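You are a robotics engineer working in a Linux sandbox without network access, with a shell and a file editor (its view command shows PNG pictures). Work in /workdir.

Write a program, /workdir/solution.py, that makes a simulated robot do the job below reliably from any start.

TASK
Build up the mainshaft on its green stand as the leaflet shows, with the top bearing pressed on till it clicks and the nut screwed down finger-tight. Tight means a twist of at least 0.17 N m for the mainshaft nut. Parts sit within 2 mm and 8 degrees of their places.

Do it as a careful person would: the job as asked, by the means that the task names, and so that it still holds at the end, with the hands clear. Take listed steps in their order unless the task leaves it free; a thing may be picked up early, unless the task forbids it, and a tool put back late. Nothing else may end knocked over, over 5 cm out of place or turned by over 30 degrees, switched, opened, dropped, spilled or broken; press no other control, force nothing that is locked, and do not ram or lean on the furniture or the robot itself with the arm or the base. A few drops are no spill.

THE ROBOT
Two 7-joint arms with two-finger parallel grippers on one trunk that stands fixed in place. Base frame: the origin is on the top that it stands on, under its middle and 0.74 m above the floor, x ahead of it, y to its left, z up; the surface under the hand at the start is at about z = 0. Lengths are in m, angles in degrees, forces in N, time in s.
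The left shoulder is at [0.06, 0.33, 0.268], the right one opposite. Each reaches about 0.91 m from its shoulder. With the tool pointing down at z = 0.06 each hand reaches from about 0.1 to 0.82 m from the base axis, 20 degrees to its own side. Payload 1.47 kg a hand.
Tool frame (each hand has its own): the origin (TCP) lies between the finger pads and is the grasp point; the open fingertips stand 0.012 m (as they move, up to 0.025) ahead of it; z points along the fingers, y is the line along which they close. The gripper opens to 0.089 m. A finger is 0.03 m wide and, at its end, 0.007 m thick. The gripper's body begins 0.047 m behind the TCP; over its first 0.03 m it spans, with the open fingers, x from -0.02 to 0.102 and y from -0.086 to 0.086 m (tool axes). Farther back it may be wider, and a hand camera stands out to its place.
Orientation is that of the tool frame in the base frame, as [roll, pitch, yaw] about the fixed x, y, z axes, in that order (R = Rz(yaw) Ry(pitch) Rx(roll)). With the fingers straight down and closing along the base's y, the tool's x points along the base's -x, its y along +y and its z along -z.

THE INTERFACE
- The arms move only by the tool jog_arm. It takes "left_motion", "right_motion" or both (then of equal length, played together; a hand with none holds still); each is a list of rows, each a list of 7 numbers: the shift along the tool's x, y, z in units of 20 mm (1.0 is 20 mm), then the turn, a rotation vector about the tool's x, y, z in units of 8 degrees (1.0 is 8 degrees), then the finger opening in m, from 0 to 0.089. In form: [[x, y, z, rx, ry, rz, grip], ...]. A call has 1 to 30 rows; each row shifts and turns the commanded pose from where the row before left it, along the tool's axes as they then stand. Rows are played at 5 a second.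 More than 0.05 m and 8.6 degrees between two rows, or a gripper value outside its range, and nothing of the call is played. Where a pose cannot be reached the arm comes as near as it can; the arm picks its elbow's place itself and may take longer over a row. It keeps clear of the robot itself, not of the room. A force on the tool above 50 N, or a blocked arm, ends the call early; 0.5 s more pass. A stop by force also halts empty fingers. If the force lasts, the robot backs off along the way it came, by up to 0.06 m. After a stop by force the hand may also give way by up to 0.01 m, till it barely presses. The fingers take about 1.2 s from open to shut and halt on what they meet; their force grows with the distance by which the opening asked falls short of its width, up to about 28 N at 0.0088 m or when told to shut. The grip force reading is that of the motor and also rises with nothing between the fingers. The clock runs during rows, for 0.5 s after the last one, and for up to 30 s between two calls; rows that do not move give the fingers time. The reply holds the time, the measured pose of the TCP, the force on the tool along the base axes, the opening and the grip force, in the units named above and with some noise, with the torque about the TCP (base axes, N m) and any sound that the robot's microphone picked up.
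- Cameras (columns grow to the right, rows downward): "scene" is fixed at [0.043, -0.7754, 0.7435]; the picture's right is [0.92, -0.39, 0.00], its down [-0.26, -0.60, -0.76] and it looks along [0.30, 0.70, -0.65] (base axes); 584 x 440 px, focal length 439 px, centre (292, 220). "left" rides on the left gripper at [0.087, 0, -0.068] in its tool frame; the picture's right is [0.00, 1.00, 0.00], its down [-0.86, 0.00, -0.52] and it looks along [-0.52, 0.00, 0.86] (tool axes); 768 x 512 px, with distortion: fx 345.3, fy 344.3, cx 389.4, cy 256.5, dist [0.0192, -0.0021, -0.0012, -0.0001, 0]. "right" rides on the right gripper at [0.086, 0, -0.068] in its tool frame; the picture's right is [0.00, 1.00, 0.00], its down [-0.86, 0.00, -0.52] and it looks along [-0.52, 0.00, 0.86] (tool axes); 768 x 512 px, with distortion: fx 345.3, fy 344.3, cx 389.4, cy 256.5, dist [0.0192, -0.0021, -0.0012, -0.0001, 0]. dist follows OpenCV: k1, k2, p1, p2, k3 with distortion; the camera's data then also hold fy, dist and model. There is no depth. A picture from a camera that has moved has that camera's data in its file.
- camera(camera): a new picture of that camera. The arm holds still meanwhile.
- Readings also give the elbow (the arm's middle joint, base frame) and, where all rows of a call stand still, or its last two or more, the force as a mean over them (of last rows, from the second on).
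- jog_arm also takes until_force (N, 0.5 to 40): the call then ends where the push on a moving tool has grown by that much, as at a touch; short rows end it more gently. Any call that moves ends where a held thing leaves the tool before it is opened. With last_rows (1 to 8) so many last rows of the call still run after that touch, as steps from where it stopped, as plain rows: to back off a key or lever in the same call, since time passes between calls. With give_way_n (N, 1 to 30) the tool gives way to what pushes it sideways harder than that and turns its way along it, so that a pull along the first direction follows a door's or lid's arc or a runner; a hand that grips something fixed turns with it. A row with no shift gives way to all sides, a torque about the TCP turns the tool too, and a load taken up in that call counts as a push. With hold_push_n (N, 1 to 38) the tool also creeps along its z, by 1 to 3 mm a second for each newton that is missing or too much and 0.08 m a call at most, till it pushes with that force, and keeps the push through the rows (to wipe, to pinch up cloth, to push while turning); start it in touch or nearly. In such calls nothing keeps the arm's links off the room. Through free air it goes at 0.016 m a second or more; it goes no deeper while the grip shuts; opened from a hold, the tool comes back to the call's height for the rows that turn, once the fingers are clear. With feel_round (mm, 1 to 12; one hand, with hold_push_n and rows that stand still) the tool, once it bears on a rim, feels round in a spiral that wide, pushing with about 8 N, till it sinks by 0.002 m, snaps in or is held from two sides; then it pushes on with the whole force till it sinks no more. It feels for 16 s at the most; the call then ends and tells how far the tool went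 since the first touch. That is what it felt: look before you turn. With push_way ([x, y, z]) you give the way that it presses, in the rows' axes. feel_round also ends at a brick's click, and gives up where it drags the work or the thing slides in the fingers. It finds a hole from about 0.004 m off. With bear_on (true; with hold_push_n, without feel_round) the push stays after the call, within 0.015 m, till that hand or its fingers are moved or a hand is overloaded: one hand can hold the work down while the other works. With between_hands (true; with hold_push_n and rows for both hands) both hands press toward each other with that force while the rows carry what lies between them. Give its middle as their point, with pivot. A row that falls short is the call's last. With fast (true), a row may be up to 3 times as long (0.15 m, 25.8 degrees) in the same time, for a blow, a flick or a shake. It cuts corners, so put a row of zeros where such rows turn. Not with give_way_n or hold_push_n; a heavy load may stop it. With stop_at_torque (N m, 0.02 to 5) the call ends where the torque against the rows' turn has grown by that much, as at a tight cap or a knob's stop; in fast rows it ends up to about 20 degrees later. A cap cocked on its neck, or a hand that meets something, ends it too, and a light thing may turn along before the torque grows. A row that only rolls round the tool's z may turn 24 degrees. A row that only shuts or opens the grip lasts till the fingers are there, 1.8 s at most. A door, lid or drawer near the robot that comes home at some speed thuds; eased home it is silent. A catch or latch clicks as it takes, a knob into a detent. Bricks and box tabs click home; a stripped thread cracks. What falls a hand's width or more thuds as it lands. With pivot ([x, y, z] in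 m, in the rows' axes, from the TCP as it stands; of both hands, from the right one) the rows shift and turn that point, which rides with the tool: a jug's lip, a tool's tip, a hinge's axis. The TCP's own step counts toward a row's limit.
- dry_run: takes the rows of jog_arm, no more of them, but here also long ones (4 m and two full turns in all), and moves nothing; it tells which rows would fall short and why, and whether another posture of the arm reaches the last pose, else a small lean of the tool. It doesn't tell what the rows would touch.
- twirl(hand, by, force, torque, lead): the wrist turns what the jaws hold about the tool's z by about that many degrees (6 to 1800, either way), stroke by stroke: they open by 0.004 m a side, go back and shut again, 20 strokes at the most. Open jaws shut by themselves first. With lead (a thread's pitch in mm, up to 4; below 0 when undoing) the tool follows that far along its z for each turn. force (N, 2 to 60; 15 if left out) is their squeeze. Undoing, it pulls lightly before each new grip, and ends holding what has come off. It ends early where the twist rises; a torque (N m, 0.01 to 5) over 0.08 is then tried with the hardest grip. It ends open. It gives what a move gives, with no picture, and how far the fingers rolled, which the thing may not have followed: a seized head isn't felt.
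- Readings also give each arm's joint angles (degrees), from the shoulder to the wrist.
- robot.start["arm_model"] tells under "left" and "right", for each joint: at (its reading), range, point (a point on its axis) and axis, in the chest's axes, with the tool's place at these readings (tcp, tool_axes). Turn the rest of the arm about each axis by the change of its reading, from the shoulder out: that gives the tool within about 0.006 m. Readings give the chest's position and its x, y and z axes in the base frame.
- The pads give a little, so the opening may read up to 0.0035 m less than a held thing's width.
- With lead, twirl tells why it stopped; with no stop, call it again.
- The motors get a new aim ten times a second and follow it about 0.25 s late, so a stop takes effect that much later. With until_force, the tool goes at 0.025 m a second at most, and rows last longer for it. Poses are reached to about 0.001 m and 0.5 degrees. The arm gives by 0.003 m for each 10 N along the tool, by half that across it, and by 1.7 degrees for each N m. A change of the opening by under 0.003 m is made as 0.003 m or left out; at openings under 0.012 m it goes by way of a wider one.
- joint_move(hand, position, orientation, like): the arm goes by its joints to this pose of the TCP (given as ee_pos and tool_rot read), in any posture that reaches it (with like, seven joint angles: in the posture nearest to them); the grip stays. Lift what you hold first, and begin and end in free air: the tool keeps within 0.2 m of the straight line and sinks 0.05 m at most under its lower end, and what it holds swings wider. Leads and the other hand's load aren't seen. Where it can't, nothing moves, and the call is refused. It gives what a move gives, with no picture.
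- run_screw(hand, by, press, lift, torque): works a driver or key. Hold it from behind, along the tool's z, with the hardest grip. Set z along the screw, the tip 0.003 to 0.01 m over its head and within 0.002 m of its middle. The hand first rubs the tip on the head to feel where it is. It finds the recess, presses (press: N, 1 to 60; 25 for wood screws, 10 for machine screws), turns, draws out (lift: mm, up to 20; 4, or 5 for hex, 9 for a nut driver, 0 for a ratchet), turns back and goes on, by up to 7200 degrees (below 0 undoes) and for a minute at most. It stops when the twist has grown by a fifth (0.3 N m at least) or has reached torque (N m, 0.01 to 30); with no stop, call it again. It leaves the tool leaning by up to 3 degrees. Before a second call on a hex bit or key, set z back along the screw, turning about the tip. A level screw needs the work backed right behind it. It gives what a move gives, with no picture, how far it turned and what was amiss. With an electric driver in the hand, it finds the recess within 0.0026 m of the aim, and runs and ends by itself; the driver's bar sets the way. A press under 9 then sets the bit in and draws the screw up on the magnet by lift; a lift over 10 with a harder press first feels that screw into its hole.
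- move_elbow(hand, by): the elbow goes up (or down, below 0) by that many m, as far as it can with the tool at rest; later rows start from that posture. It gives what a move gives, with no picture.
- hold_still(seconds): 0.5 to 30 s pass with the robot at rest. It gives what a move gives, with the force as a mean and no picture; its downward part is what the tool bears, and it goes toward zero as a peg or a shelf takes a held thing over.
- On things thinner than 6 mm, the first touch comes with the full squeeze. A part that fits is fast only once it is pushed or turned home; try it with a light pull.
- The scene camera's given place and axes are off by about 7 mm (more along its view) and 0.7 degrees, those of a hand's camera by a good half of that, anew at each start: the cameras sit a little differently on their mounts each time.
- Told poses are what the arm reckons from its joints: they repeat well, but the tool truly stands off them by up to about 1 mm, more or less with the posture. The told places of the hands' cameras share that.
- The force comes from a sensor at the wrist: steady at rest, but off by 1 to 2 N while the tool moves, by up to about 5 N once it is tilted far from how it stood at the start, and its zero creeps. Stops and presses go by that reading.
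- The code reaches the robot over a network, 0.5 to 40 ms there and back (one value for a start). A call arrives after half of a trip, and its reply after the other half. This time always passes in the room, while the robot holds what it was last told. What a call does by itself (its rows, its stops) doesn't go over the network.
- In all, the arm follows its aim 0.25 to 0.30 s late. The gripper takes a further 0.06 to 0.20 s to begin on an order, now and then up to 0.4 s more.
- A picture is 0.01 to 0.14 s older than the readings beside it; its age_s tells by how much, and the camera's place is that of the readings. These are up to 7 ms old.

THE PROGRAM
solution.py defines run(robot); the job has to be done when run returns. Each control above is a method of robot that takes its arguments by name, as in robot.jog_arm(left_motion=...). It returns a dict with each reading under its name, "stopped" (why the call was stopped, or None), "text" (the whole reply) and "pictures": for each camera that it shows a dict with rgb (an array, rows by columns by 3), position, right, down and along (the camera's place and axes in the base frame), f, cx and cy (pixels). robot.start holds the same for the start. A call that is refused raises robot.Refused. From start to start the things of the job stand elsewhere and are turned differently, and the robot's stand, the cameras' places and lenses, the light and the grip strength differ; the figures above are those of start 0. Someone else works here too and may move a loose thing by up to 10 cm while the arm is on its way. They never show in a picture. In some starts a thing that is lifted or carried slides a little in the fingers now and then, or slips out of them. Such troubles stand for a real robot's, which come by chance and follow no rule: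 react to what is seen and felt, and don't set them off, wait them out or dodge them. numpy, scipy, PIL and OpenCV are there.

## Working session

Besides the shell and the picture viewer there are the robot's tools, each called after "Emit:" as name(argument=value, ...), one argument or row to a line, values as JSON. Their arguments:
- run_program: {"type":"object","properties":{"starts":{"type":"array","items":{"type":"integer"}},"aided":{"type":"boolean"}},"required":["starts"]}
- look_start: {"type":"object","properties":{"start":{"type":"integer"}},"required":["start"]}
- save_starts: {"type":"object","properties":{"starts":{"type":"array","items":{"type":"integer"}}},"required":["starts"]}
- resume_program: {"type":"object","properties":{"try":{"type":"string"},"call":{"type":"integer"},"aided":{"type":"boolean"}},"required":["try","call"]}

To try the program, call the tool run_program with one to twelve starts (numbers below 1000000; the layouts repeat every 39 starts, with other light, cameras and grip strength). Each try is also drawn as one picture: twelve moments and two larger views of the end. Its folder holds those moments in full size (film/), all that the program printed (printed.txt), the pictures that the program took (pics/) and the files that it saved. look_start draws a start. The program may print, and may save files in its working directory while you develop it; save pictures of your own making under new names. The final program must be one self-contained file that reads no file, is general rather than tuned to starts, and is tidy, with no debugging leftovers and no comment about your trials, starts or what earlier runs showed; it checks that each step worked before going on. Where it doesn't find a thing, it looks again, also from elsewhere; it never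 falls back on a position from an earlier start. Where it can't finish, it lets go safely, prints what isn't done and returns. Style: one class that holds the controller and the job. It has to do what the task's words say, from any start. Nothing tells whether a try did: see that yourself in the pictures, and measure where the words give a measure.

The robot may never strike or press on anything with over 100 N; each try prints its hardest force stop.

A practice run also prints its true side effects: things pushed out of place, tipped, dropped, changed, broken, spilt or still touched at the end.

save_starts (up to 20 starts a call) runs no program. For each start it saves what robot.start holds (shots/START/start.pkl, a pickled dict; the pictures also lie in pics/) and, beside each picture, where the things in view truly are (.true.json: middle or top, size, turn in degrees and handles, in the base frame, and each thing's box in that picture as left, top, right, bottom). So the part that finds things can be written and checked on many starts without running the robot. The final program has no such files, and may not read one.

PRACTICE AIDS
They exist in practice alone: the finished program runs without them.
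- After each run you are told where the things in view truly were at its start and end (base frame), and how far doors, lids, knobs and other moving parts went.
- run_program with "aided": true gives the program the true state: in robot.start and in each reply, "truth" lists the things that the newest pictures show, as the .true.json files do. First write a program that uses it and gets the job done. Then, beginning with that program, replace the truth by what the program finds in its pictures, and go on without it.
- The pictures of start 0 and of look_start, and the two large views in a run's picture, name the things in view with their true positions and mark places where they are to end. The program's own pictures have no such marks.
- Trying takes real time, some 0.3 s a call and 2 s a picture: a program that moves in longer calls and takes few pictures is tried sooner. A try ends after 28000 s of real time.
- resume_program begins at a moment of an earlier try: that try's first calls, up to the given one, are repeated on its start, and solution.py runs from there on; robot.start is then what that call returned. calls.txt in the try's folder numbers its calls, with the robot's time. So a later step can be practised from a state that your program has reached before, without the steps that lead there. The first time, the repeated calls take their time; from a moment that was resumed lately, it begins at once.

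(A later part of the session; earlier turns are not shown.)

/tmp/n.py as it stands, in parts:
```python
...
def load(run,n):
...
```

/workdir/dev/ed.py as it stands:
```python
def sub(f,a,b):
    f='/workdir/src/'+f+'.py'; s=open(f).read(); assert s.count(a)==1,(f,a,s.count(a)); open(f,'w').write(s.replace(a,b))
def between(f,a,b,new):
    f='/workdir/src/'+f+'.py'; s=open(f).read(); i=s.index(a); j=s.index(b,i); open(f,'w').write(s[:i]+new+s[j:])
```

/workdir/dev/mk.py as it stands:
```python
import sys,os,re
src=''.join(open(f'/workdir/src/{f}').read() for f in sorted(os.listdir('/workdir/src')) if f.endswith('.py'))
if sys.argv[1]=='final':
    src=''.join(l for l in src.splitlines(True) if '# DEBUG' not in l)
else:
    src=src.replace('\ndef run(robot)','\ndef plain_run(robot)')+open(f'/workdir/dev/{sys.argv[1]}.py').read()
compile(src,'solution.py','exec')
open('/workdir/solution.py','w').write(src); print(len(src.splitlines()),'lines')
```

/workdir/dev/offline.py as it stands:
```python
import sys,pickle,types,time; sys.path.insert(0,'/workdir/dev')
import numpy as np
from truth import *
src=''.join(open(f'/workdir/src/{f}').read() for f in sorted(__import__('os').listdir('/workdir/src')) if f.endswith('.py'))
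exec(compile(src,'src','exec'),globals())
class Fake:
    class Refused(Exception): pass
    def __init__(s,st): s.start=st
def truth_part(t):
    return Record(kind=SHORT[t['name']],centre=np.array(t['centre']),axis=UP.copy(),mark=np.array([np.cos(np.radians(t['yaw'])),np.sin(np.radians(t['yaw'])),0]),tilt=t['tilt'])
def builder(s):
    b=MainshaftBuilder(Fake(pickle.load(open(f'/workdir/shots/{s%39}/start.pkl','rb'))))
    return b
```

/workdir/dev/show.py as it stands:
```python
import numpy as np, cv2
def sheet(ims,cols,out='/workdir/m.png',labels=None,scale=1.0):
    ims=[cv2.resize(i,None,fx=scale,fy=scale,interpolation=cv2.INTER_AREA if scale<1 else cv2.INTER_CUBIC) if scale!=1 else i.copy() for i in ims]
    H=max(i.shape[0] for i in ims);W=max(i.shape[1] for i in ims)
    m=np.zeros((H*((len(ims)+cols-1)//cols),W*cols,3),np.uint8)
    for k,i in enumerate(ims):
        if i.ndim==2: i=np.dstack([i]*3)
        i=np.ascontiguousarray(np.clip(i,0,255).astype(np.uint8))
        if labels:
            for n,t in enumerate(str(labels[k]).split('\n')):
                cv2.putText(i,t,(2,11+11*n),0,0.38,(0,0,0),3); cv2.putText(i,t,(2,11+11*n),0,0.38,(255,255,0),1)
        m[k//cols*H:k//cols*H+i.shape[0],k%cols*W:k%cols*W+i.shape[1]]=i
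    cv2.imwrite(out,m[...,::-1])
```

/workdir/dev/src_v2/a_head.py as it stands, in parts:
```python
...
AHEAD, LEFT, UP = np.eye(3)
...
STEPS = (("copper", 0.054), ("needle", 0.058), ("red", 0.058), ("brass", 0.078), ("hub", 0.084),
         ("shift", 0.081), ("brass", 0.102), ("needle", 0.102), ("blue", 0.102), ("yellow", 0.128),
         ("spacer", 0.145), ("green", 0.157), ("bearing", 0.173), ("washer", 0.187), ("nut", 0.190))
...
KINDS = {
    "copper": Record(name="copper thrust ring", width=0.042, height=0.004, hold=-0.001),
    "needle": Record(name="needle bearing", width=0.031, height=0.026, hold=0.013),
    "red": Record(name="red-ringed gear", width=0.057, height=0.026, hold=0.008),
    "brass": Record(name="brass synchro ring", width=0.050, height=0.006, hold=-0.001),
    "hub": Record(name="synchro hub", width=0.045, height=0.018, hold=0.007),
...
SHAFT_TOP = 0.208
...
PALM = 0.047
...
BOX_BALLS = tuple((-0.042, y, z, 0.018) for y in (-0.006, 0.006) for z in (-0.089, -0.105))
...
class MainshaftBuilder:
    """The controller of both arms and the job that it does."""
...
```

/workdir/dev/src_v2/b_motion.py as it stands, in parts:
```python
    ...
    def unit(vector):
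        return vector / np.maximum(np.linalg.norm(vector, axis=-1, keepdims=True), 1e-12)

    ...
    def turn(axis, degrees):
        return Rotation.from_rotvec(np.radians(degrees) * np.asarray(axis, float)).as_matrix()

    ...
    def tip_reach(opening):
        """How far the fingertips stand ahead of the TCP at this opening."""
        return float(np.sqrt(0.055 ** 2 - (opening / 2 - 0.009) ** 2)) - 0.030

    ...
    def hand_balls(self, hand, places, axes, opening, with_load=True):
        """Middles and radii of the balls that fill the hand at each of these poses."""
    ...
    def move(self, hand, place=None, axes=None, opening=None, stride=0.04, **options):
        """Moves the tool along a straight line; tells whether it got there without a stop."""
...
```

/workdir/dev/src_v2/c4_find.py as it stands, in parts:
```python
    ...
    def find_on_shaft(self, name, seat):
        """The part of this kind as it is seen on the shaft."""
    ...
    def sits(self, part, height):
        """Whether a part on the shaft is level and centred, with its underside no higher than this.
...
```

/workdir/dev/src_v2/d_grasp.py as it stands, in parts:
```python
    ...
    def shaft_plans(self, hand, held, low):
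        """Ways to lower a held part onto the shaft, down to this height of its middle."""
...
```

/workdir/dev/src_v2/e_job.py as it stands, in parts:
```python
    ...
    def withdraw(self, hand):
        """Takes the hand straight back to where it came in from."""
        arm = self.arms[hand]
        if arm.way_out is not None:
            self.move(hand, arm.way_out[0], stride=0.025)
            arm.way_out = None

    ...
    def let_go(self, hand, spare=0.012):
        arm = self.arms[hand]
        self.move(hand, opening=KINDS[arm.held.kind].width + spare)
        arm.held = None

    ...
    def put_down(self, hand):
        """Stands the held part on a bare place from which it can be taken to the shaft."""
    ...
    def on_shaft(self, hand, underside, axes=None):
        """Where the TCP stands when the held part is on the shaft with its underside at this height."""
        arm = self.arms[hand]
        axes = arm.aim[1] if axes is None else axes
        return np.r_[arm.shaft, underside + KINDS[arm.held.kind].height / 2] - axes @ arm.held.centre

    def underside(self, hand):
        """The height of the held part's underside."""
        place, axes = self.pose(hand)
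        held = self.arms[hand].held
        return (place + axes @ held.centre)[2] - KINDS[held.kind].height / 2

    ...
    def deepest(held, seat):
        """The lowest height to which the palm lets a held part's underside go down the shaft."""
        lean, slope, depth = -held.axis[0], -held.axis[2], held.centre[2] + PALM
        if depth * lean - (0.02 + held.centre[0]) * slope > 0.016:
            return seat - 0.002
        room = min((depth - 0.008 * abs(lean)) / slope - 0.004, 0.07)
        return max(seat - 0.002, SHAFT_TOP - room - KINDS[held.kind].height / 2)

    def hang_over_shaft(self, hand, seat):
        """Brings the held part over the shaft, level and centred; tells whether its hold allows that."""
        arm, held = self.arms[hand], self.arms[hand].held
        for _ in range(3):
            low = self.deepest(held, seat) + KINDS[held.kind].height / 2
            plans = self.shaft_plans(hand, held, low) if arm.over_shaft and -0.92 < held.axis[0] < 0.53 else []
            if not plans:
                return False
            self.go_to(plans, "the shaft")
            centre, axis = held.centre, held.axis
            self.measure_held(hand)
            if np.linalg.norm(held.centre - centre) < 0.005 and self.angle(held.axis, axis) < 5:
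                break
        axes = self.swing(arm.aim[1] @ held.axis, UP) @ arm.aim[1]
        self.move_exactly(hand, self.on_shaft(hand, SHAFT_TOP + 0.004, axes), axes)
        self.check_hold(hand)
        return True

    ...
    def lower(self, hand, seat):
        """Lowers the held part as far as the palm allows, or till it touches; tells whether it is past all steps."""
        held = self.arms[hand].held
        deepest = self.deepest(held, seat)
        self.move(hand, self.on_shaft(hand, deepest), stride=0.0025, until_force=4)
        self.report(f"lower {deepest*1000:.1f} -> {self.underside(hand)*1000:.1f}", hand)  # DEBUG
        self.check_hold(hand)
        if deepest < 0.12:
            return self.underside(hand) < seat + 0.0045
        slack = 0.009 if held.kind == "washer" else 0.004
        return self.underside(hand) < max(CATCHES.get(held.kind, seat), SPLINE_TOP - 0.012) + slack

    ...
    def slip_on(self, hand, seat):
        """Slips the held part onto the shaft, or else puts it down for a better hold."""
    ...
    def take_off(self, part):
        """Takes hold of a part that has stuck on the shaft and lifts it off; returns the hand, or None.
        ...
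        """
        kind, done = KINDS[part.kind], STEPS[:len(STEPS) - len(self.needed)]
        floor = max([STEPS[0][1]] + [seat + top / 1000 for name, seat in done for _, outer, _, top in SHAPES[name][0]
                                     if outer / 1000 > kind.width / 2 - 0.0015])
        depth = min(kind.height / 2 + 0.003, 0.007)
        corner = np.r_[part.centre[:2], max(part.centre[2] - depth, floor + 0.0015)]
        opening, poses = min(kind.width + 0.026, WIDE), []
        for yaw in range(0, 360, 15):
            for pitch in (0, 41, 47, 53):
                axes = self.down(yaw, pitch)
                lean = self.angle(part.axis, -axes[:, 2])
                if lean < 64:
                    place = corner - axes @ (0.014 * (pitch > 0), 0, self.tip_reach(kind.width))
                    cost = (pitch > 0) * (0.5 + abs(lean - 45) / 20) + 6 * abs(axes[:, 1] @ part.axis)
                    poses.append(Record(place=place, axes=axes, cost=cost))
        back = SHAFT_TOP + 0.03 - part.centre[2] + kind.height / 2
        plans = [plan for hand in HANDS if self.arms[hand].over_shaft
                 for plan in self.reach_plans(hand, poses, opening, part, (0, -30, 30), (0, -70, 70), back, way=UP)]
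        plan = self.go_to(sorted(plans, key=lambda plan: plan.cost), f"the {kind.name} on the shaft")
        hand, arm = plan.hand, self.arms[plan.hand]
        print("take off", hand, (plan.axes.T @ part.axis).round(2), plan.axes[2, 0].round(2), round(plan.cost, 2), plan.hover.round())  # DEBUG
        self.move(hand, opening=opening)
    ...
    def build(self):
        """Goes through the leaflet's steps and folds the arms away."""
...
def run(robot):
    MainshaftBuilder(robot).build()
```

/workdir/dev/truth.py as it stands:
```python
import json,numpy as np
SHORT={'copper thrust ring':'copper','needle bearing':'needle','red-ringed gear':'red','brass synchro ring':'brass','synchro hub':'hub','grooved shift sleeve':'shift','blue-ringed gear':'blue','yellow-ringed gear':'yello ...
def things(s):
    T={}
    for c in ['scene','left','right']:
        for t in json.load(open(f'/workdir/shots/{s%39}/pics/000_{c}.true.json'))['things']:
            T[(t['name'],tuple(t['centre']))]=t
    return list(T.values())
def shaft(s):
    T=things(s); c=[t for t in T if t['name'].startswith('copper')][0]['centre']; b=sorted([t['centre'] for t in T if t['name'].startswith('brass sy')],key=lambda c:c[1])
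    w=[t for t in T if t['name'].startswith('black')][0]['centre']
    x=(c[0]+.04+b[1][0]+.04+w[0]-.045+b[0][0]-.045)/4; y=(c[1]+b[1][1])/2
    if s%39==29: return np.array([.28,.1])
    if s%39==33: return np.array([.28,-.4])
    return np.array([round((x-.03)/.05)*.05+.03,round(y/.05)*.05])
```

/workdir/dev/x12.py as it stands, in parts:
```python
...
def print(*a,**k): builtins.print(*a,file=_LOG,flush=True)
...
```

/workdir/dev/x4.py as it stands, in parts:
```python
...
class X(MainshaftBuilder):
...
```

View /workdir/runs/059_start202/film.png

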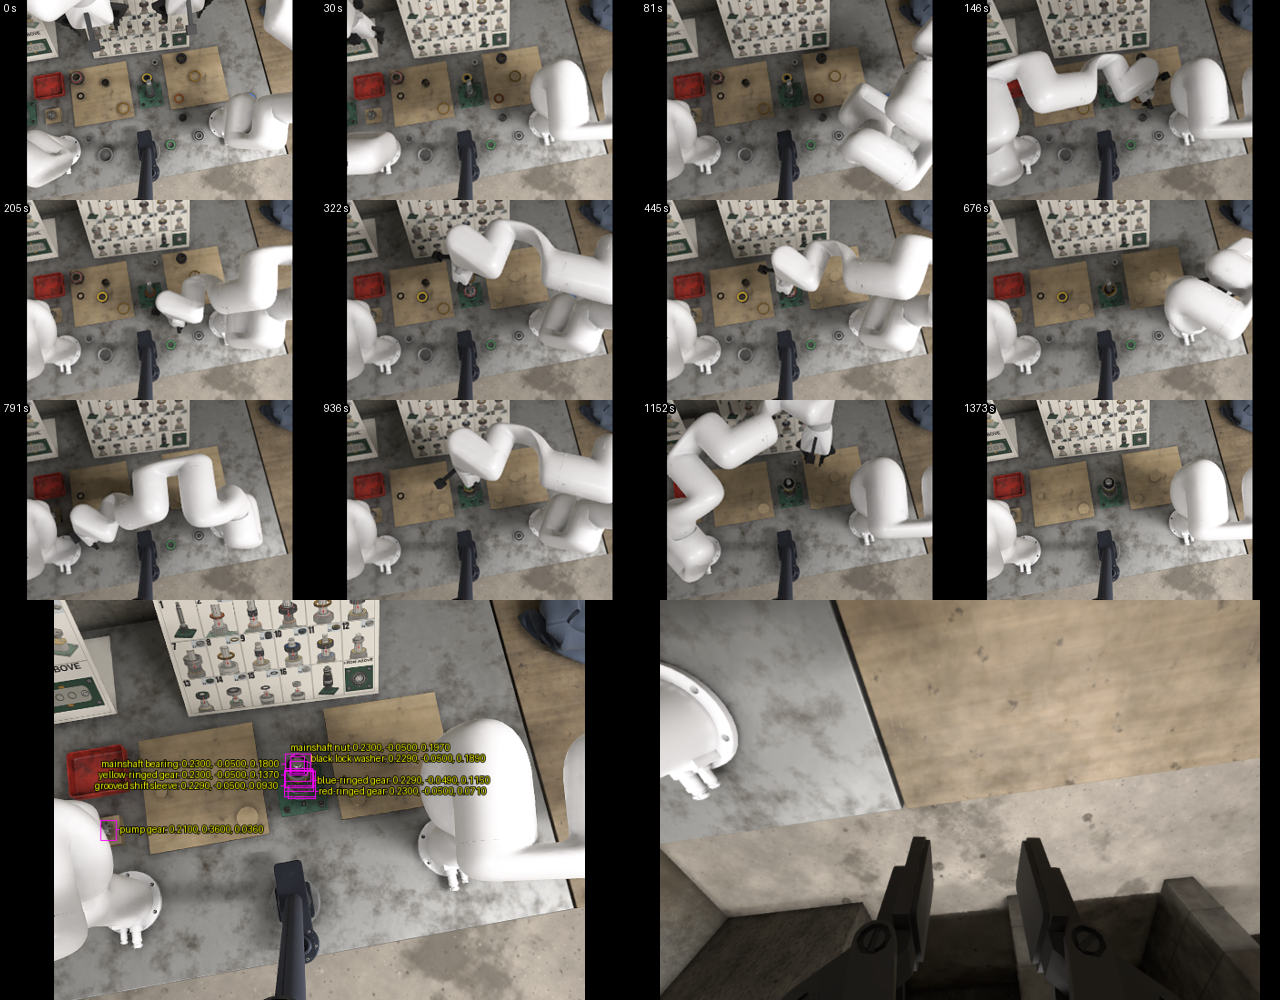

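```bash
cd /workdir; cat > /tmp/p.py <<'E'
import sys,json,glob; sys.path.insert(0,'/workdir/dev')
import numpy as np,cv2
from show import sheet
import truth as TR
def shaft_pics(run,z=0.13,R=0.065,size=200,lo=0,hi=9999):
    S=np.r_[TR.shaft(int(run.split('start')[-1])),z]; out=[]
    for f in sorted(glob.glob(f'/workdir/runs/{run}/pics/*_[lr]*.json'),key=lambda f:int(f.split('/')[-1].split('_')[0])):
        n=int(f.split('/')[-1].split('_')[0]); j=json.load(open(f))
        if not lo<=n<=hi: continue
        e=np.array(j['position']); A=np.array([j['right'],j['down'],j['along']]); l=A@(S-e)
        if l[2]<=0 or np.linalg.norm((e-S)[:2])>0.11: continue
        c=np.array([j['cx'],j['cy']])+j['f']*l[:2]/l[2]; k=size/(2*R*j['f']/l[2])
        im=cv2.imread(f[:-4]+'png')[...,::-1]
        out.append((n,cv2.warpAffine(np.ascontiguousarray(im),np.array([[k,0,size/2-k*c[0]],[0,k,size/2-k*c[1]]]),(size,size),flags=cv2.INTER_CUBIC)))
    return out
if __name__=='__main__':
    a=shaft_pics('059_start202',0.155,0.05); a=a[-14:][:9]
    b=shaft_pics('059_start227',0.1,0.05); print([n for n,_ in b])
    b=b[12+10:12+10+36]
    sheet([i for _,i in a+b],9,labels=[str(n) for n,_ in a+b])
E
python /tmp/p.py; head -3 runs/059_start227/calls.txt
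```

```text
[8, 10, 13, 15, 17, 20, 49, 52, 54, 56, 59, 61, 83, 85, 91, 93, 104, 123, 125, 161, 181, 183, 190, 192, 202, 236, 238, 243, 245, 254, 282, 284, 319, 321, 339, 419, 421, 438, 460, 462, 496, 520, 522, 552, 577, 579, 614, 616, 652, 654, 687, 708, 710, 752, 754, 786, 788, 831, 861, 887, 889, 906, 928, 931, 948, 971, 973, 992, 1032, 1034, 1073, 1075, 1090, 1116, 1118, 1135, 1157, 1159, 1174, 1177, 1194, 1205, 1207, 1224, 1235, 1237, 1258, 1260]
1 0.1 s camera
2 1.4 s joint_move
3 1.4 s camera
```

View /workdir/m.png

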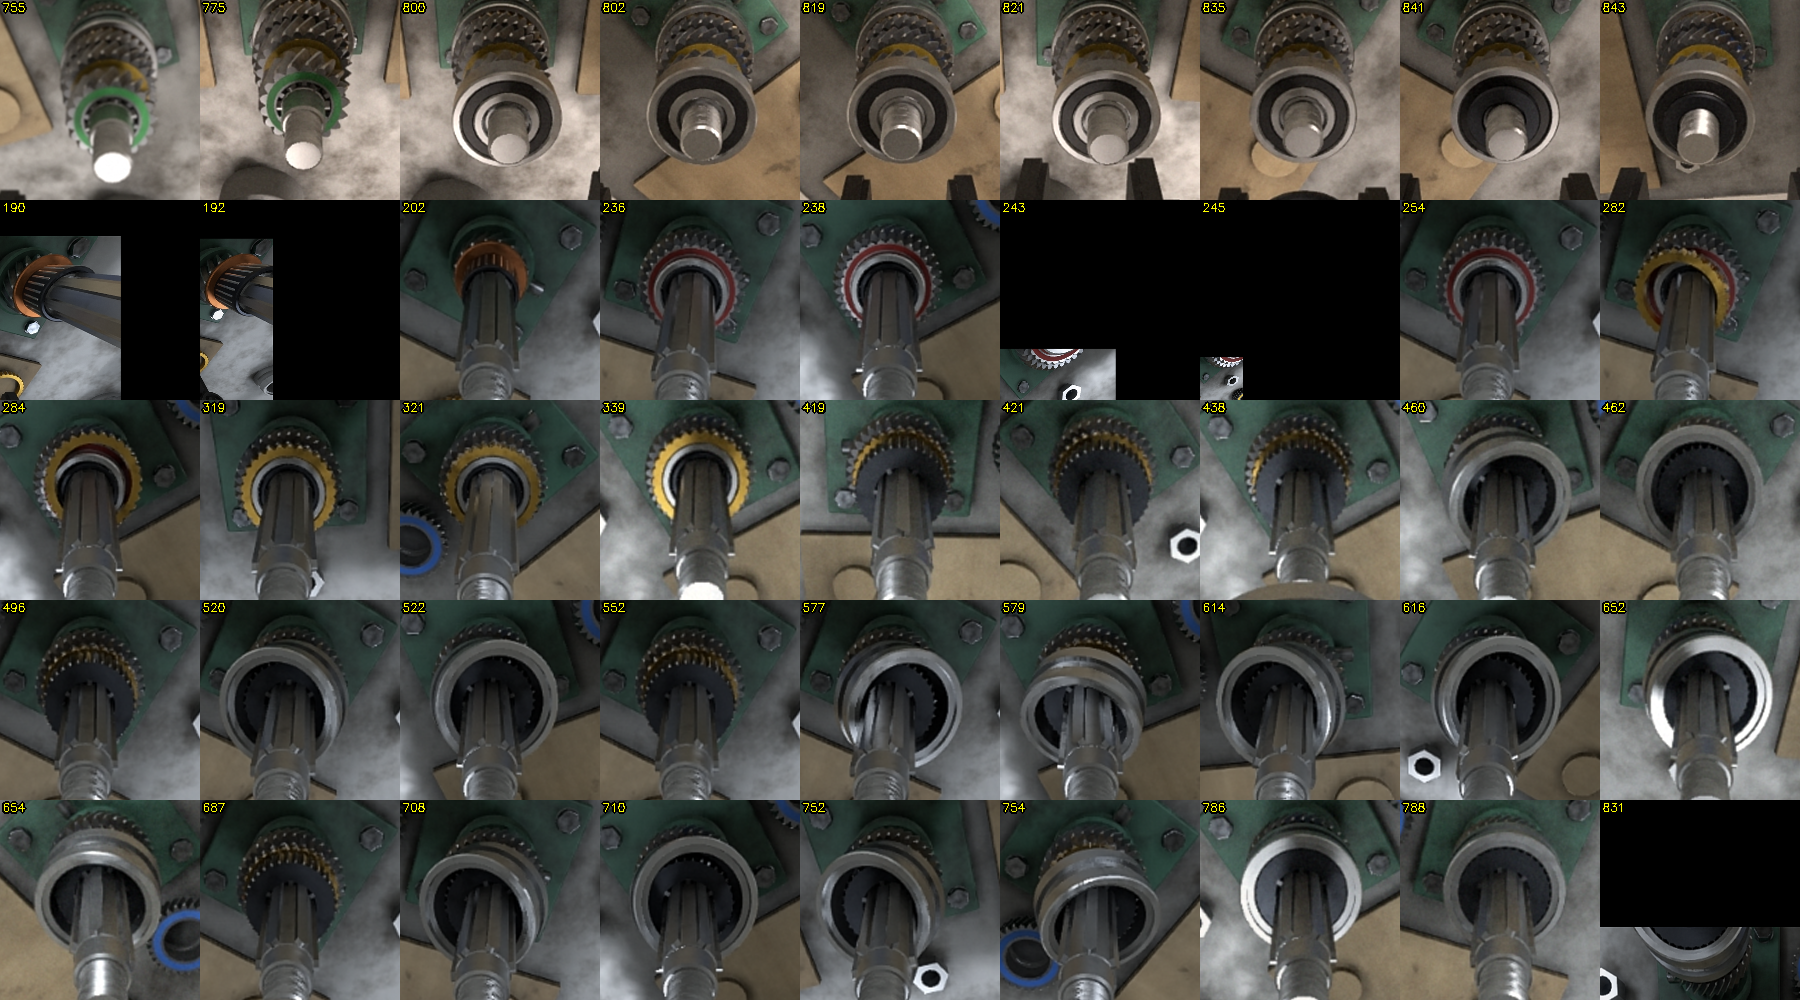

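```bash
cd /workdir; python - <<'E'
import json,glob,numpy as np
for f in sorted(glob.glob('/workdir/runs/059_start227/pics/*_[lr]*.json'),key=lambda f:int(f.split('/')[-1].split('_')[0])):
    n=int(f.split('/')[-1].split('_')[0]); j=json.load(open(f))
    if 425<=n<=790: 
        A=np.array([j['right'],j['down'],j['along']]); z=-0.515*A[1]+0.857*A[2]; x=-0.857*A[1]-0.515*A[2]
        print(n,f.split('_')[-1][0],np.round(j['position'],3),'pitch %.0f'%np.degrees(np.arctan2(x[2],-z[2])),'roll %.0f'%np.degrees(np.arcsin(A[0][2])))
E
sed -n '462,522p' runs/059_start227/calls.txt | awk '{printf "%s:%s:%s ",$1,$2,substr($4,1,5)}'; echo; grep -h -A14 "shift sleeve does not sit" runs/05[1235]_*/log.txt | grep -E "take off|lower|on shaft|closed|felt|put down|held \[" | cut -c1-110 | uniq | head -70
```

```text
427 r [0.058 0.216 0.182] pitch -0 roll 0
429 r [0.058 0.216 0.148] pitch -0 roll 0
438 r [0.322 0.074 0.353] pitch -0 roll -0
460 r [0.31  0.082 0.33 ] pitch -0 roll -0
462 r [ 0.322 -0.074  0.33 ] pitch -0 roll -0
484 l [0.447 0.133 0.191] pitch -0 roll 0
487 l [0.449 0.138 0.157] pitch -0 roll 0
496 l [ 0.323 -0.075  0.352] pitch -0 roll -0
520 l [ 0.316 -0.077  0.33 ] pitch -0 roll -0
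522 l [0.306 0.08  0.33 ] pitch -0 roll -0
541 l [0.448 0.134 0.19 ] pitch -1 roll 0
543 l [0.45  0.134 0.156] pitch -1 roll 0
552 l [ 0.324 -0.074  0.351] pitch -1 roll 0
577 l [ 0.314 -0.078  0.33 ] pitch -0 roll -0
579 l [0.308 0.078 0.33 ] pitch -0 roll -0
590 l [ 0.259 -0.111  0.283] pitch -37 roll 0
593 l [ 0.257 -0.108  0.293] pitch -32 roll -3
614 l [ 0.266 -0.087  0.33 ] pitch -0 roll 0
616 l [0.345 0.048 0.33 ] pitch -0 roll -0
629 r [ 0.393 -0.001  0.287] pitch -35 roll -0
652 r [0.365 0.014 0.33 ] pitch -0 roll 0
654 r [0.215 0.057 0.33 ] pitch -0 roll 0
676 l [0.448 0.134 0.19 ] pitch -0 roll -0
678 l [0.448 0.139 0.157] pitch -0 roll -0
687 l [ 0.323 -0.074  0.352] pitch -1 roll -0
708 l [ 0.303 -0.083  0.33 ] pitch -0 roll 0
710 l [0.318 0.073 0.331] pitch -0 roll -0
720 l [0.385 0.039 0.286] pitch -36 roll -0
752 l [ 0.359 -0.023  0.33 ] pitch -1 roll -0
754 l [ 0.204 -0.052  0.33 ] pitch -0 roll -0
766 r [0.335 0.096 0.29 ] pitch -33 roll -0
786 r [0.326 0.074 0.33 ] pitch -0 roll -0
788 r [ 0.306 -0.081  0.33 ] pitch -0 roll -0
790 r [ 0.326 -0.312  0.245] pitch 20 roll 0
462:627.9:jog_a 463:628.9:jog_a 464:629.6:jog_a 465:633.9:jog_a 466:634.6:jog_a 467:635.3:jog_a 468:636.1:jog_a 469:636.8:jog_a 470:637.5:jog_a 471:638.2:jog_a 472:639.4:jog_a 473:640.9:jog_a 474:641.7:joint 475:641.7:camer 476:645.0:joint 477:645.0:camer 478:649.2:joint 479:650.8:joint 480:650.8:dry_r 481:651.9:jog_a 482:658.3:jog_a 483:659.6:jog_a 484:666.1:jog_a 485:667.9:joint 486:669.2:joint 487:669.2:dry_r 488:670.6:jog_a 489:673.2:jog_a 490:673.9:jog_a 491:675.1:jog_a 492:676.4:jog_a 493:677.8:joint 494:677.8:dry_r 495:677.8:camer 496:679.8:jog_a 497:679.8:camer 498:681.3:jog_a 499:682.8:jog_a 500:684.1:jog_a 501:685.2:jog_a 502:686.3:jog_a 503:687.9:joint 504:688.9:joint 505:689.0:dry_r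 506:689.0:camer 507:690.0:jog_a 508:690.7:jog_a 509:692.2:jog_a 510:693.1:jog_a 511:695.4:jog_a 512:696.5:jog_a 513:698.7:jog_a 514:699.6:jog_a 515:701.7:jog_a 516:702.9:jog_a 517:704.8:jog_a 518:705.8:jog_a 519:706.5:jog_a 520:707.2:jog_a 521:707.9:jog_a 522:708.6:jog_a 
take off right [-0.8  0.  -0.6] -0.66 1.2 [ 11. -27.   1. 138. -12. 108. -18.]
  closed r 234.5 -346.7 120.1  F [0.7, -2.1, 0.7] 0.04 w 0.0596 28.1 
     held [ 8.6 -0.  16.2] -> [ 8.1 -0.  16.4] pitch 51.0 -> 49.3
  lower 79.0 -> 82.9 r 239.5 -349.3 111.8 TOUCH F [-0.4, 0.0, -2.2] 0.02 w 0.0592 27.9 
  #48 on shaft 1.6 1.3/0.65 shift [ 232.3 -347.2   94.6] tilt 1 score 0.65
take off right [-0.8  0.  -0.5] -0.66 1.76 [ 49.   3.  -0. 109.  13. 107.  18.]
  closed r 229.9 -50.6 121.2  F [-0.8, -0.1, 0.1] 0.0 w 0.0588 27.7 
     held [ 9.1 -0.  15.2] -> [10.9  0.  16.2] pitch 57.0 -> 60.5
  lower 79.0 -> 80.4 r 234.3 -42.8 109.9 TOUCH F [-0.9, -0.6, 0.3] 0.02 w 0.0588 27.8 
  #31 on shaft 1.3 1.1/0.63 shift [229.9 -50.2  94.3] tilt 1 score 0.63
take off left [-0.8  0.  -0.5] -0.66 1.7 [ 36.   2.  -0. 110.  14. 106.  20.]
  closed l 280.7 94.2 124.1  F [-0.4, 0.2, 1.9] -0.1 w 0.0641 28.0 
  put down pitch 58 l 297.4 300.0 55.3 TOUCH F [-0.5, -0.6, -0.9] -0.04 w 0.0641 28.0 
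  closed l 306.5 305.4 43.2  F [-0.4, -1.3, 1.1] 0.02 w 0.0592 27.6 
     held [-0.3  0.  22.2] -> [-0.6 -0.  22. ] pitch -0.2 -> -0.3
take off left [-0.6 -0.  -0.8] -0.8 1.27 [ 82. -33.   2. 152. -53.  79. -62.]
  closed l 269.0 93.4 125.5  F [-1.1, 2.1, 2.4] 0.11 w 0.0619 27.7 
  put down pitch 39 l 130.8 -33.9 46.6 TOUCH F [0.5, 0.5, -0.3] 0.04 w 0.0595 28.0 
  closed r 134.6 -41.1 33.8  F [-0.9, -0.4, 0.2] 0.0 w 0.06 27.6 
     held [ 0.   0.  21.8] -> [-0.3  0.  21.7] pitch -0.0 -> -0.2
take off left [-0.9  0.  -0.5] -0.66 1.91 [ 51.   4.   0. 108.  -6. 109.  -9.]
  closed l 279.8 100.5 121.0  F [-0.8, 0.4, 0.8] 0.1 w 0.0588 28.2 
     held [ 9.9  0.  15.1] -> [ 9.3  0.  15.5] pitch 59.8 -> 59.7
  lower 79.0 -> 98.7 l 284.2 95.9 126.5 TOUCH F [0.8, 0.7, -1.5] 0.14 w 0.0588 28.1 
  felt -> 81.4 l 286.4 95.3 109.2 stopped in row 3 (left hand): it sank and bears again, or is held from two s
take off right [-0.6 -0.  -0.8] -0.8 1.4 [ 25. -29.   2. 147. -37. 101. -43.]
  closed r 283.0 -389.1 120.3  F [0.4, 0.1, -0.4] -0.11 w 0.0595 28.1 
     held [ 8.6 -0.  16.2] -> [ 8.6 -0.  16.4] pitch 36.4 -> 35.3
  lower 127.9 -> 127.4 r 282.7 -400.8 157.7  F [-0.7, -0.3, -2.1] -0.04 w 0.0592 27.9 
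  #33 on shaft 0.4 0.7/0.69 shift [ 279.7 -398.9   93.4] tilt 0 score 0.69
take off left [-0.7 -0.  -0.8] -0.8 1.21 [ 30.   1.  -1. 119.  43.  93.  48.]
  closed l 288.7 4.4 118.7  F [-1.0, 2.3, 1.5] -0.04 w 0.0596 27.6 
     held [ 8.1  0.  16.8] -> [ 7.2  0.  15.9] pitch 41.4 -> 39.4
  lower 79.0 -> 81.7 l 284.8 1.5 110.6 TOUCH F [-0.3, 0.5, 0.7] 0.02 w 0.0596 27.7 
  #33 on shaft -0.4 0.1/0.61 shift [279.6  -0.6  92.6] tilt 1 score 0.61
take off left [-0.6 -0.  -0.8] -0.8 1.35 [ 29.  -8.  -1. 130.  50.  83.  55.]
  closed l 286.7 6.4 120.5  F [-0.8, 0.9, 0.8] 0.11 w 0.0595 27.9 
     held [ 9.3 -0.  17. ] -> [ 8.6  0.  16.5] pitch 38.4 -> 36.6
  lower 126.9 -> 126.3 l 281.8 1.2 156.6  F [-0.1, 0.0, -1.3] 0.02 w 0.0595 27.4 
take off left [-0.6  0.1 -0.8] -0.8 1.7 [ 83. -13.   1. 134. -47.  88. -51.]
  closed l 269.1 44.3 117.7  F [0.0, -0.8, 1.6] 0.05 w 0.0598 27.9 
     held [ 8.8  0.  16. ] -> [ 7.  -0.  13.8] pitch 33.6 -> 28.4
     held [ 7.  -0.  13.8] -> [ 7.2 -0.  13.8] pitch 28.4 -> 28.1
  lower 135.6 -> 135.9 l 279.2 51.0 163.5  F [-0.2, 0.5, -1.0] 0.0 w 0.0598 27.6 
take off left [-0.7  0.  -0.7] -0.8 1.01 [ 83. -13.   1. 134. -46.  88. -51.]
  closed l 265.0 45.7 130.2  F [0.8, -2.8, 2.0] 0.03 w 0.0592 27.5 
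     held [ 8.7  0.  17.5] -> [10.8 -0.  18.7] pitch 46.9 -> 45.8
  lower 79.0 -> 99.0 l 270.2 45.8 131.8 TOUCH F [-0.5, -0.2, 0.8] 0.05 w 0.0592 28.1 
  felt -> 98.0 l 272.5 49.1 130.8 stopped in row 3 (left hand): it sank and bears again, or is held from two s
take off left [-0.6  0.  -0.8] -0.8 1.22 [ 31.  -3.  -1. 122.  35. 101.  39.]
  closed l 239.7 52.6 120.1  F [-0.3, -0.6, 0.9] -0.06 w 0.0596 28.2 
     held [ 8.2  0.  16.1] -> [ 8.6  0.  16.2] pitch 38.1 -> 38.1
  lower 79.0 -> 87.5 l 231.0 47.8 117.5 TOUCH F [0.1, -2.2, -1.6] -0.05 w 0.0596 27.7 
  felt -> 80.9 l 232.9 47.7 110.9 stopped in row 3 (left hand): it sank and bears again, or is held from two s
take off left [-0.5 -0.  -0.9] -0.8 1.85 [ 30.   2.  -1. 118.  43.  93.  48.]
  closed l 290.4 5.7 120.0  F [-0.5, 0.3, 1.0] 0.03 w 0.0592 27.8 
     held [ 8.6 -0.  15.9] -> [ 8.4  0.  15.9] pitch 28.6 -> 28.0
  lower 133.2 -> 133.6 l 277.8 -0.3 163.6  F [0.3, 0.2, -1.0] 0.02 w 0.0592 28.0 
  #37 on shaft -0.1 1.1/0.63 shift [279.8  -0.7  92.9] tilt 1 score 0.63
  #38 on shaft -0.1 1.1/0.63 shift [279.8  -0.7  92.9] tilt 1 score 0.63
take off left [-0.6 -0.  -0.8] -0.8 1.42 [ 14. -14.  -1. 135.  42.  94.  47.]
  closed l 288.4 108.7 120.2  F [0.8, -0.4, 0.4] -0.04 w 0.0588 27.6 
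     held [ 8.5  0.  16.3] -> [10.2 -0.  18.4] pitch 34.4 -> 31.5
  lower 128.1 -> 129.1 l 280.3 99.5 162.1  F [0.1, -0.5, -1.0] 0.01 w 0.0588 27.4 
  #33 on shaft 0.3 0.3/0.64 shift [280.5 100.5  93.3] tilt 2 score 0.64
  #34 on shaft 0.3 0.3/0.64 shift [280.5 100.5  93.3] tilt 2 score 0.64
```

```bash
cd /workdir; grep -h -B3 "shift sleeve does not sit" runs/0[345]*/log.txt | grep "on shaft" | uniq -f 2 | awk '{print $4,$5,$(NF-2)}' | tr '\n' ';'; cat > /tmp/y.py <<'E'
import sys; sys.path.insert(0,'/workdir/dev')
from ck import *
G=MainshaftBuilder.hand_balls.__globals__
class Got(Exception): pass
def trial(b,name,seat,lean,rise,aside,yaw):
    level=b.turn(UP,yaw); kind=KINDS[name]
    part=Record(kind=name,centre=np.r_[b.stand,seat+rise+kind.height/2]+aside*level[:,0],axis=b.turn(level[:,1],lean)@UP,mark=level[:,1])
    def go(plans,purpose): raise Got(plans)
    b.go_to=go
    try: b.take_off(part)
    except Got as e: plans=e.args[0]
    if not plans: return 'NONE'
    p=plans[0]; axis=b.unit(p.axes.T@part.axis*(1,0,1)); held=Record(kind=name,centre=p.axes.T@(part.centre-p.place)*(1,0,1),axis=axis,mark=LEFT)
    d=b.deepest(held,seat); sp=b.shaft_plans(p.hand,held,d+kind.height/2) if -0.92<axis[0]<0.53 else []
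    return '%d>%d:%s'%(np.degrees(np.arcsin(-p.axes[2,0])).round(),np.degrees(np.arcsin(-axis[0])),'down' if not sp else 'seat' if d<seat else 'drop%d'%(d*1000))
if __name__=='__main__':
  if len(sys.argv)>2: G['BOX_BALLS']=()
  name=sys.argv[1]; i={'shift':5,'brass':3,'brass2':6}[name]; name,seat=STEPS[i]
  for r in ('040_start156','040_start163','033_start151','033_start146','033_start149'):
    s=int(r.split('start')[-1]); b=builder(s)
    d=pickle.load(open(sorted(glob.glob('/workdir/runs/'+r+'/ck_*step_%s.pkl'%name))[-1 if i==6 else 0],'rb')); d.pop('failures',None); vars(b).update(d)
    b.arms={h:Record(**dict(a,held=None)) for h,a in d['arms'].items()}; b.parts=[Record(**p) for p in d['parts'] if p['kind']!=name]; b.boards=[Record(**p) for p in d['boards']]
    print(r,' '.join(trial(b,name,seat,(8,14,20)[k%3],(0.012,0.016,0.02)[k%3] if i==5 else 0.006,0.004,k*40) for k in range(9)),flush=True)
E
export OMP_NUM_THREADS=1 OPENBLAS_NUM_THREADS=1; echo; (python /tmp/y.py shift old > /tmp/y0.txt &); time python /tmp/y.py shift; sleep 3; echo old; cat /tmp/y0.txt
```

```text
9.3 0.8/0.44 10;10.7 2.0/0.41 16;13.3 7.5/0.38 17;15.4 7.1/0.44 15;10.1 3.3/0.28 19;10.7 3.1/0.41 17;9.1 2.1/0.39 12;9.9 2.2/0.49 15;8.0 6.2/0.28 19;19.7 8.5/0.26 6;10.9 1.3/0.53 15;10.5 5.6/0.27 24;10.7 3.8/0.40 19;
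040_start156 53>45:seat 53>39:down 53>33:drop129 53>46:seat 53>39:down 53>33:drop129 53>46:seat 53>39:down 53>33:drop129
040_start163 53>45:seat 53>39:down 53>33:drop129 53>46:seat 53>39:down 53>33:drop129 47>55:seat 53>39:down 53>33:drop129
033_start151 53>45:seat 53>39:down 53>33:drop129 53>46:seat 47>60:seat 41>60:seat 53>45:seat 53>39:down 53>33:drop129
033_start146 53>45:seat 53>39:down 53>33:drop129 47>54:seat 53>39:down 53>33:drop129 53>45:seat 53>39:down 53>33:drop129
033_start149 53>45:seat 53>39:down 53>33:drop129 53>46:seat 53>39:down 53>33:drop129 53>46:seat 53>39:down 53>33:drop129
old
040_start156 53>45:seat 53>39:seat 53>33:drop129 41>49:seat 53>39:seat 53>33:drop129 41>48:seat 53>39:seat 53>33:drop129
040_start163 53>45:seat 53>39:seat 53>33:drop129 53>46:seat 53>39:seat 53>33:drop129 41>48:seat 53>39:seat 53>33:drop129
033_start151 53>45:seat 53>39:seat 53>33:drop129 41>49:seat 41>54:seat 41>60:seat 53>45:seat 53>39:seat 53>33:drop129
033_start146 53>45:seat 53>39:seat 53>33:drop129 41>49:seat 41>54:seat 53>33:drop129 53>45:seat 53>39:seat 53>33:drop129
033_start149 53>45:seat 53>39:seat 53>33:drop129 41>49:seat 53>39:seat 53>33:drop129 41>48:seat 53>39:seat 53>33:drop129
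real	0m45.312s
user	0m40.632s
sys	0m3.735s
```

```bash
cd /workdir; python - <<'E'
import sys; sys.path.insert(0,'dev')
from ed import *
between('e_job','        """The lowest height to which the palm lets','    def hang_over_shaft(','''        """The lowest height to which the palm and the box behind it let a held part's underside go down the shaft."""
        lean, slope = -held.axis[0], -held.axis[2]
        (palm_x, _, palm_z), (box_x, _, box_z) = held.centre - [(-0.02, 0, -PALM), BOX_BALLS[0][:3]]
        if palm_z * lean - palm_x * slope < 0.016:
            room = min((palm_z - 0.008 * abs(lean)) / slope - 0.004, 0.07)
        elif box_z * lean - box_x * slope < 0.035:
            room = box_z * slope + box_x * lean - 0.015
        else:
            room = SHAFT_TOP
        return max(seat - 0.002, SHAFT_TOP - room - KINDS[held.kind].height / 2)

''')
sub('e_job','            return self.underside(hand) < seat + 0.0045','            return self.underside(hand) < max(seat + 0.0045, deepest + 0.0015)')
sub('e_job','for pitch in (0, 41, 47, 53):','for pitch in (0, 41, 47, 53, 59, 65):')
sub('e_job','''                    cost = (pitch > 0) * (0.5 + abs(lean - 45) / 20) + 6 * abs(axes[:, 1] @ part.axis)''','''                    cost = (pitch > 0) * (0.5 + max(lean - 48, 3 * (48 - lean)) / 20) + 6 * abs(axes[:, 1] @ part.axis)''')
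E
export OMP_NUM_THREADS=1 OPENBLAS_NUM_THREADS=1; echo; (python /tmp/y.py brass > /tmp/y0.txt &); time python /tmp/y.py shift; sleep 5; echo brass; cat /tmp/y0.txt; python /tmp/y.py brass2
```

```text
040_start156 59>51:seat 65>51:seat 65>45:seat 47>54:seat 65>51:seat 65>45:seat 47>55:seat 65>51:seat 65>45:seat
040_start163 59>51:seat 65>51:seat 65>45:seat 53>47:seat 47>60:seat 65>45:seat 47>55:seat 65>51:seat 65>45:seat
033_start151 59>51:seat 65>51:seat 65>45:seat 47>54:seat 47>60:seat 65>46:seat 59>51:seat 65>51:seat 65>45:seat
033_start146 59>51:seat 65>51:seat 65>45:seat 47>54:seat 65>51:seat 65>46:seat 59>51:seat 65>51:seat 65>45:seat
033_start149 59>51:seat 65>51:seat 65>45:seat 47>54:seat 59>45:seat 65>45:seat 47>55:seat 65>51:seat 65>45:seat
brass
040_start156 59>51:seat 65>51:seat 65>48:seat 47>54:seat 59>45:seat 65>45:seat 47>55:seat 65>51:seat 65>45:seat
040_start163 59>51:seat 65>51:seat 65>45:seat 47>54:seat 47>60:seat 65>45:seat 47>55:seat 65>51:seat 65>45:seat
033_start151 59>51:seat 65>51:seat 65>45:seat 47>54:seat 47>60:seat 65>46:seat 59>51:seat 65>51:seat 65>45:seat
033_start146 59>51:seat 65>51:seat 65>45:seat 47>54:seat 65>51:seat 65>46:seat 59>51:seat 65>51:seat 65>45:seat
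033_start149 59>51:seat 65>51:seat 65>45:seat 47>54:seat 65>51:seat 65>45:seat 47>55:seat 65>51:seat 65>45:seat
040_start156 59>51:seat 65>51:seat 65>45:seat 47>54:seat 65>51:seat 65>45:seat 47>55:seat 65>51:seat 65>45:seat
040_start163 59>51:seat 65>51:seat 65>45:seat 47>54:seat 47>60:seat 65>45:seat 47>55:seat 65>51:seat 65>45:seat
033_start151 59>51:seat 65>51:seat 65>45:seat 47>54:seat 47>60:seat 41>60:seat 59>51:seat 65>51:seat 65>45:seat
033_start146 59>51:seat 65>51:seat 65>45:seat 47>54:seat 47>60:seat 65>46:seat 59>51:seat 65>51:seat 65>45:seat
033_start149 59>51:seat 65>51:seat 65>45:seat 47>54:seat 59>45:seat 65>45:seat 47>55:seat 65>51:seat 65>45:seat
real	1m1.249s
user	0m54.702s
sys	0m5.494s
```

```bash
cd /workdir; python - <<'E'
import sys; sys.path.insert(0,'dev')
from ed import *
sub('e_job','''                    place = corner - axes @ (0.014 * (pitch > 0), 0, self.tip_reach(kind.width))
''','''                    inset = max(pitch - 50, 0) / 6000
                    place = corner - axes @ (0.014 * (pitch > 0), 0, self.tip_reach(kind.width) - inset)
''')
E
sed '/^def run(robot)/,$d' dev/x4.py > dev/x13.py; cat >> dev/x13.py <<'E'
class C(X):
    def see_home(s,name,seat):
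        if name in ('brass','shift') and s.cocks.get(seat,0)<(3 if name=='shift' else 2):
            part=s.find_on_shaft(name,seat)
            if s.sits(part,seat):
                s.cocks[seat]=s.cocks.get(seat,0)+1; print('COCKING',name)
                h=s.take_off(part)
                if h and s.hang_over_shaft(h,seat):
                    a=s.random.uniform(0,7); s.move(h,s.on_shaft(h,0.135)+0.0025*np.array([np.cos(a),np.sin(a),0]),stride=0.01,until_force=4); s.on_the_shaft=True; s.let_go(h); s.withdraw(h)
                elif h: s.put_down(h); return False
                print('COCKED'); return s.see_home(name,seat)
        if name in ('brass','shift') and s.cocks.get(seat,0)<(3 if name=='shift' else 2):
            print('REAL'); h=s.take_off(part)
            if h: s.slip_on(h,seat)
            return s.on_the_shaft and s.see_home(name,seat)
        return X.see_home(s,name,seat)
    def do_step(s,name,seat):
        if len(s.needed)<=8: s.mishaps=9; raise RuntimeError('enough')
        return X.do_step(s,name,seat)
def run(robot):
    x=C(robot); x.fits=[]; x.surveys=[]; x.cocks={}
    try: x.build()
    finally: pickle.dump(dict(fits=x.fits,surveys=[]),open('log.pkl','wb'))
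E
python dev/mk.py x13
```

```text
1971 lines
```

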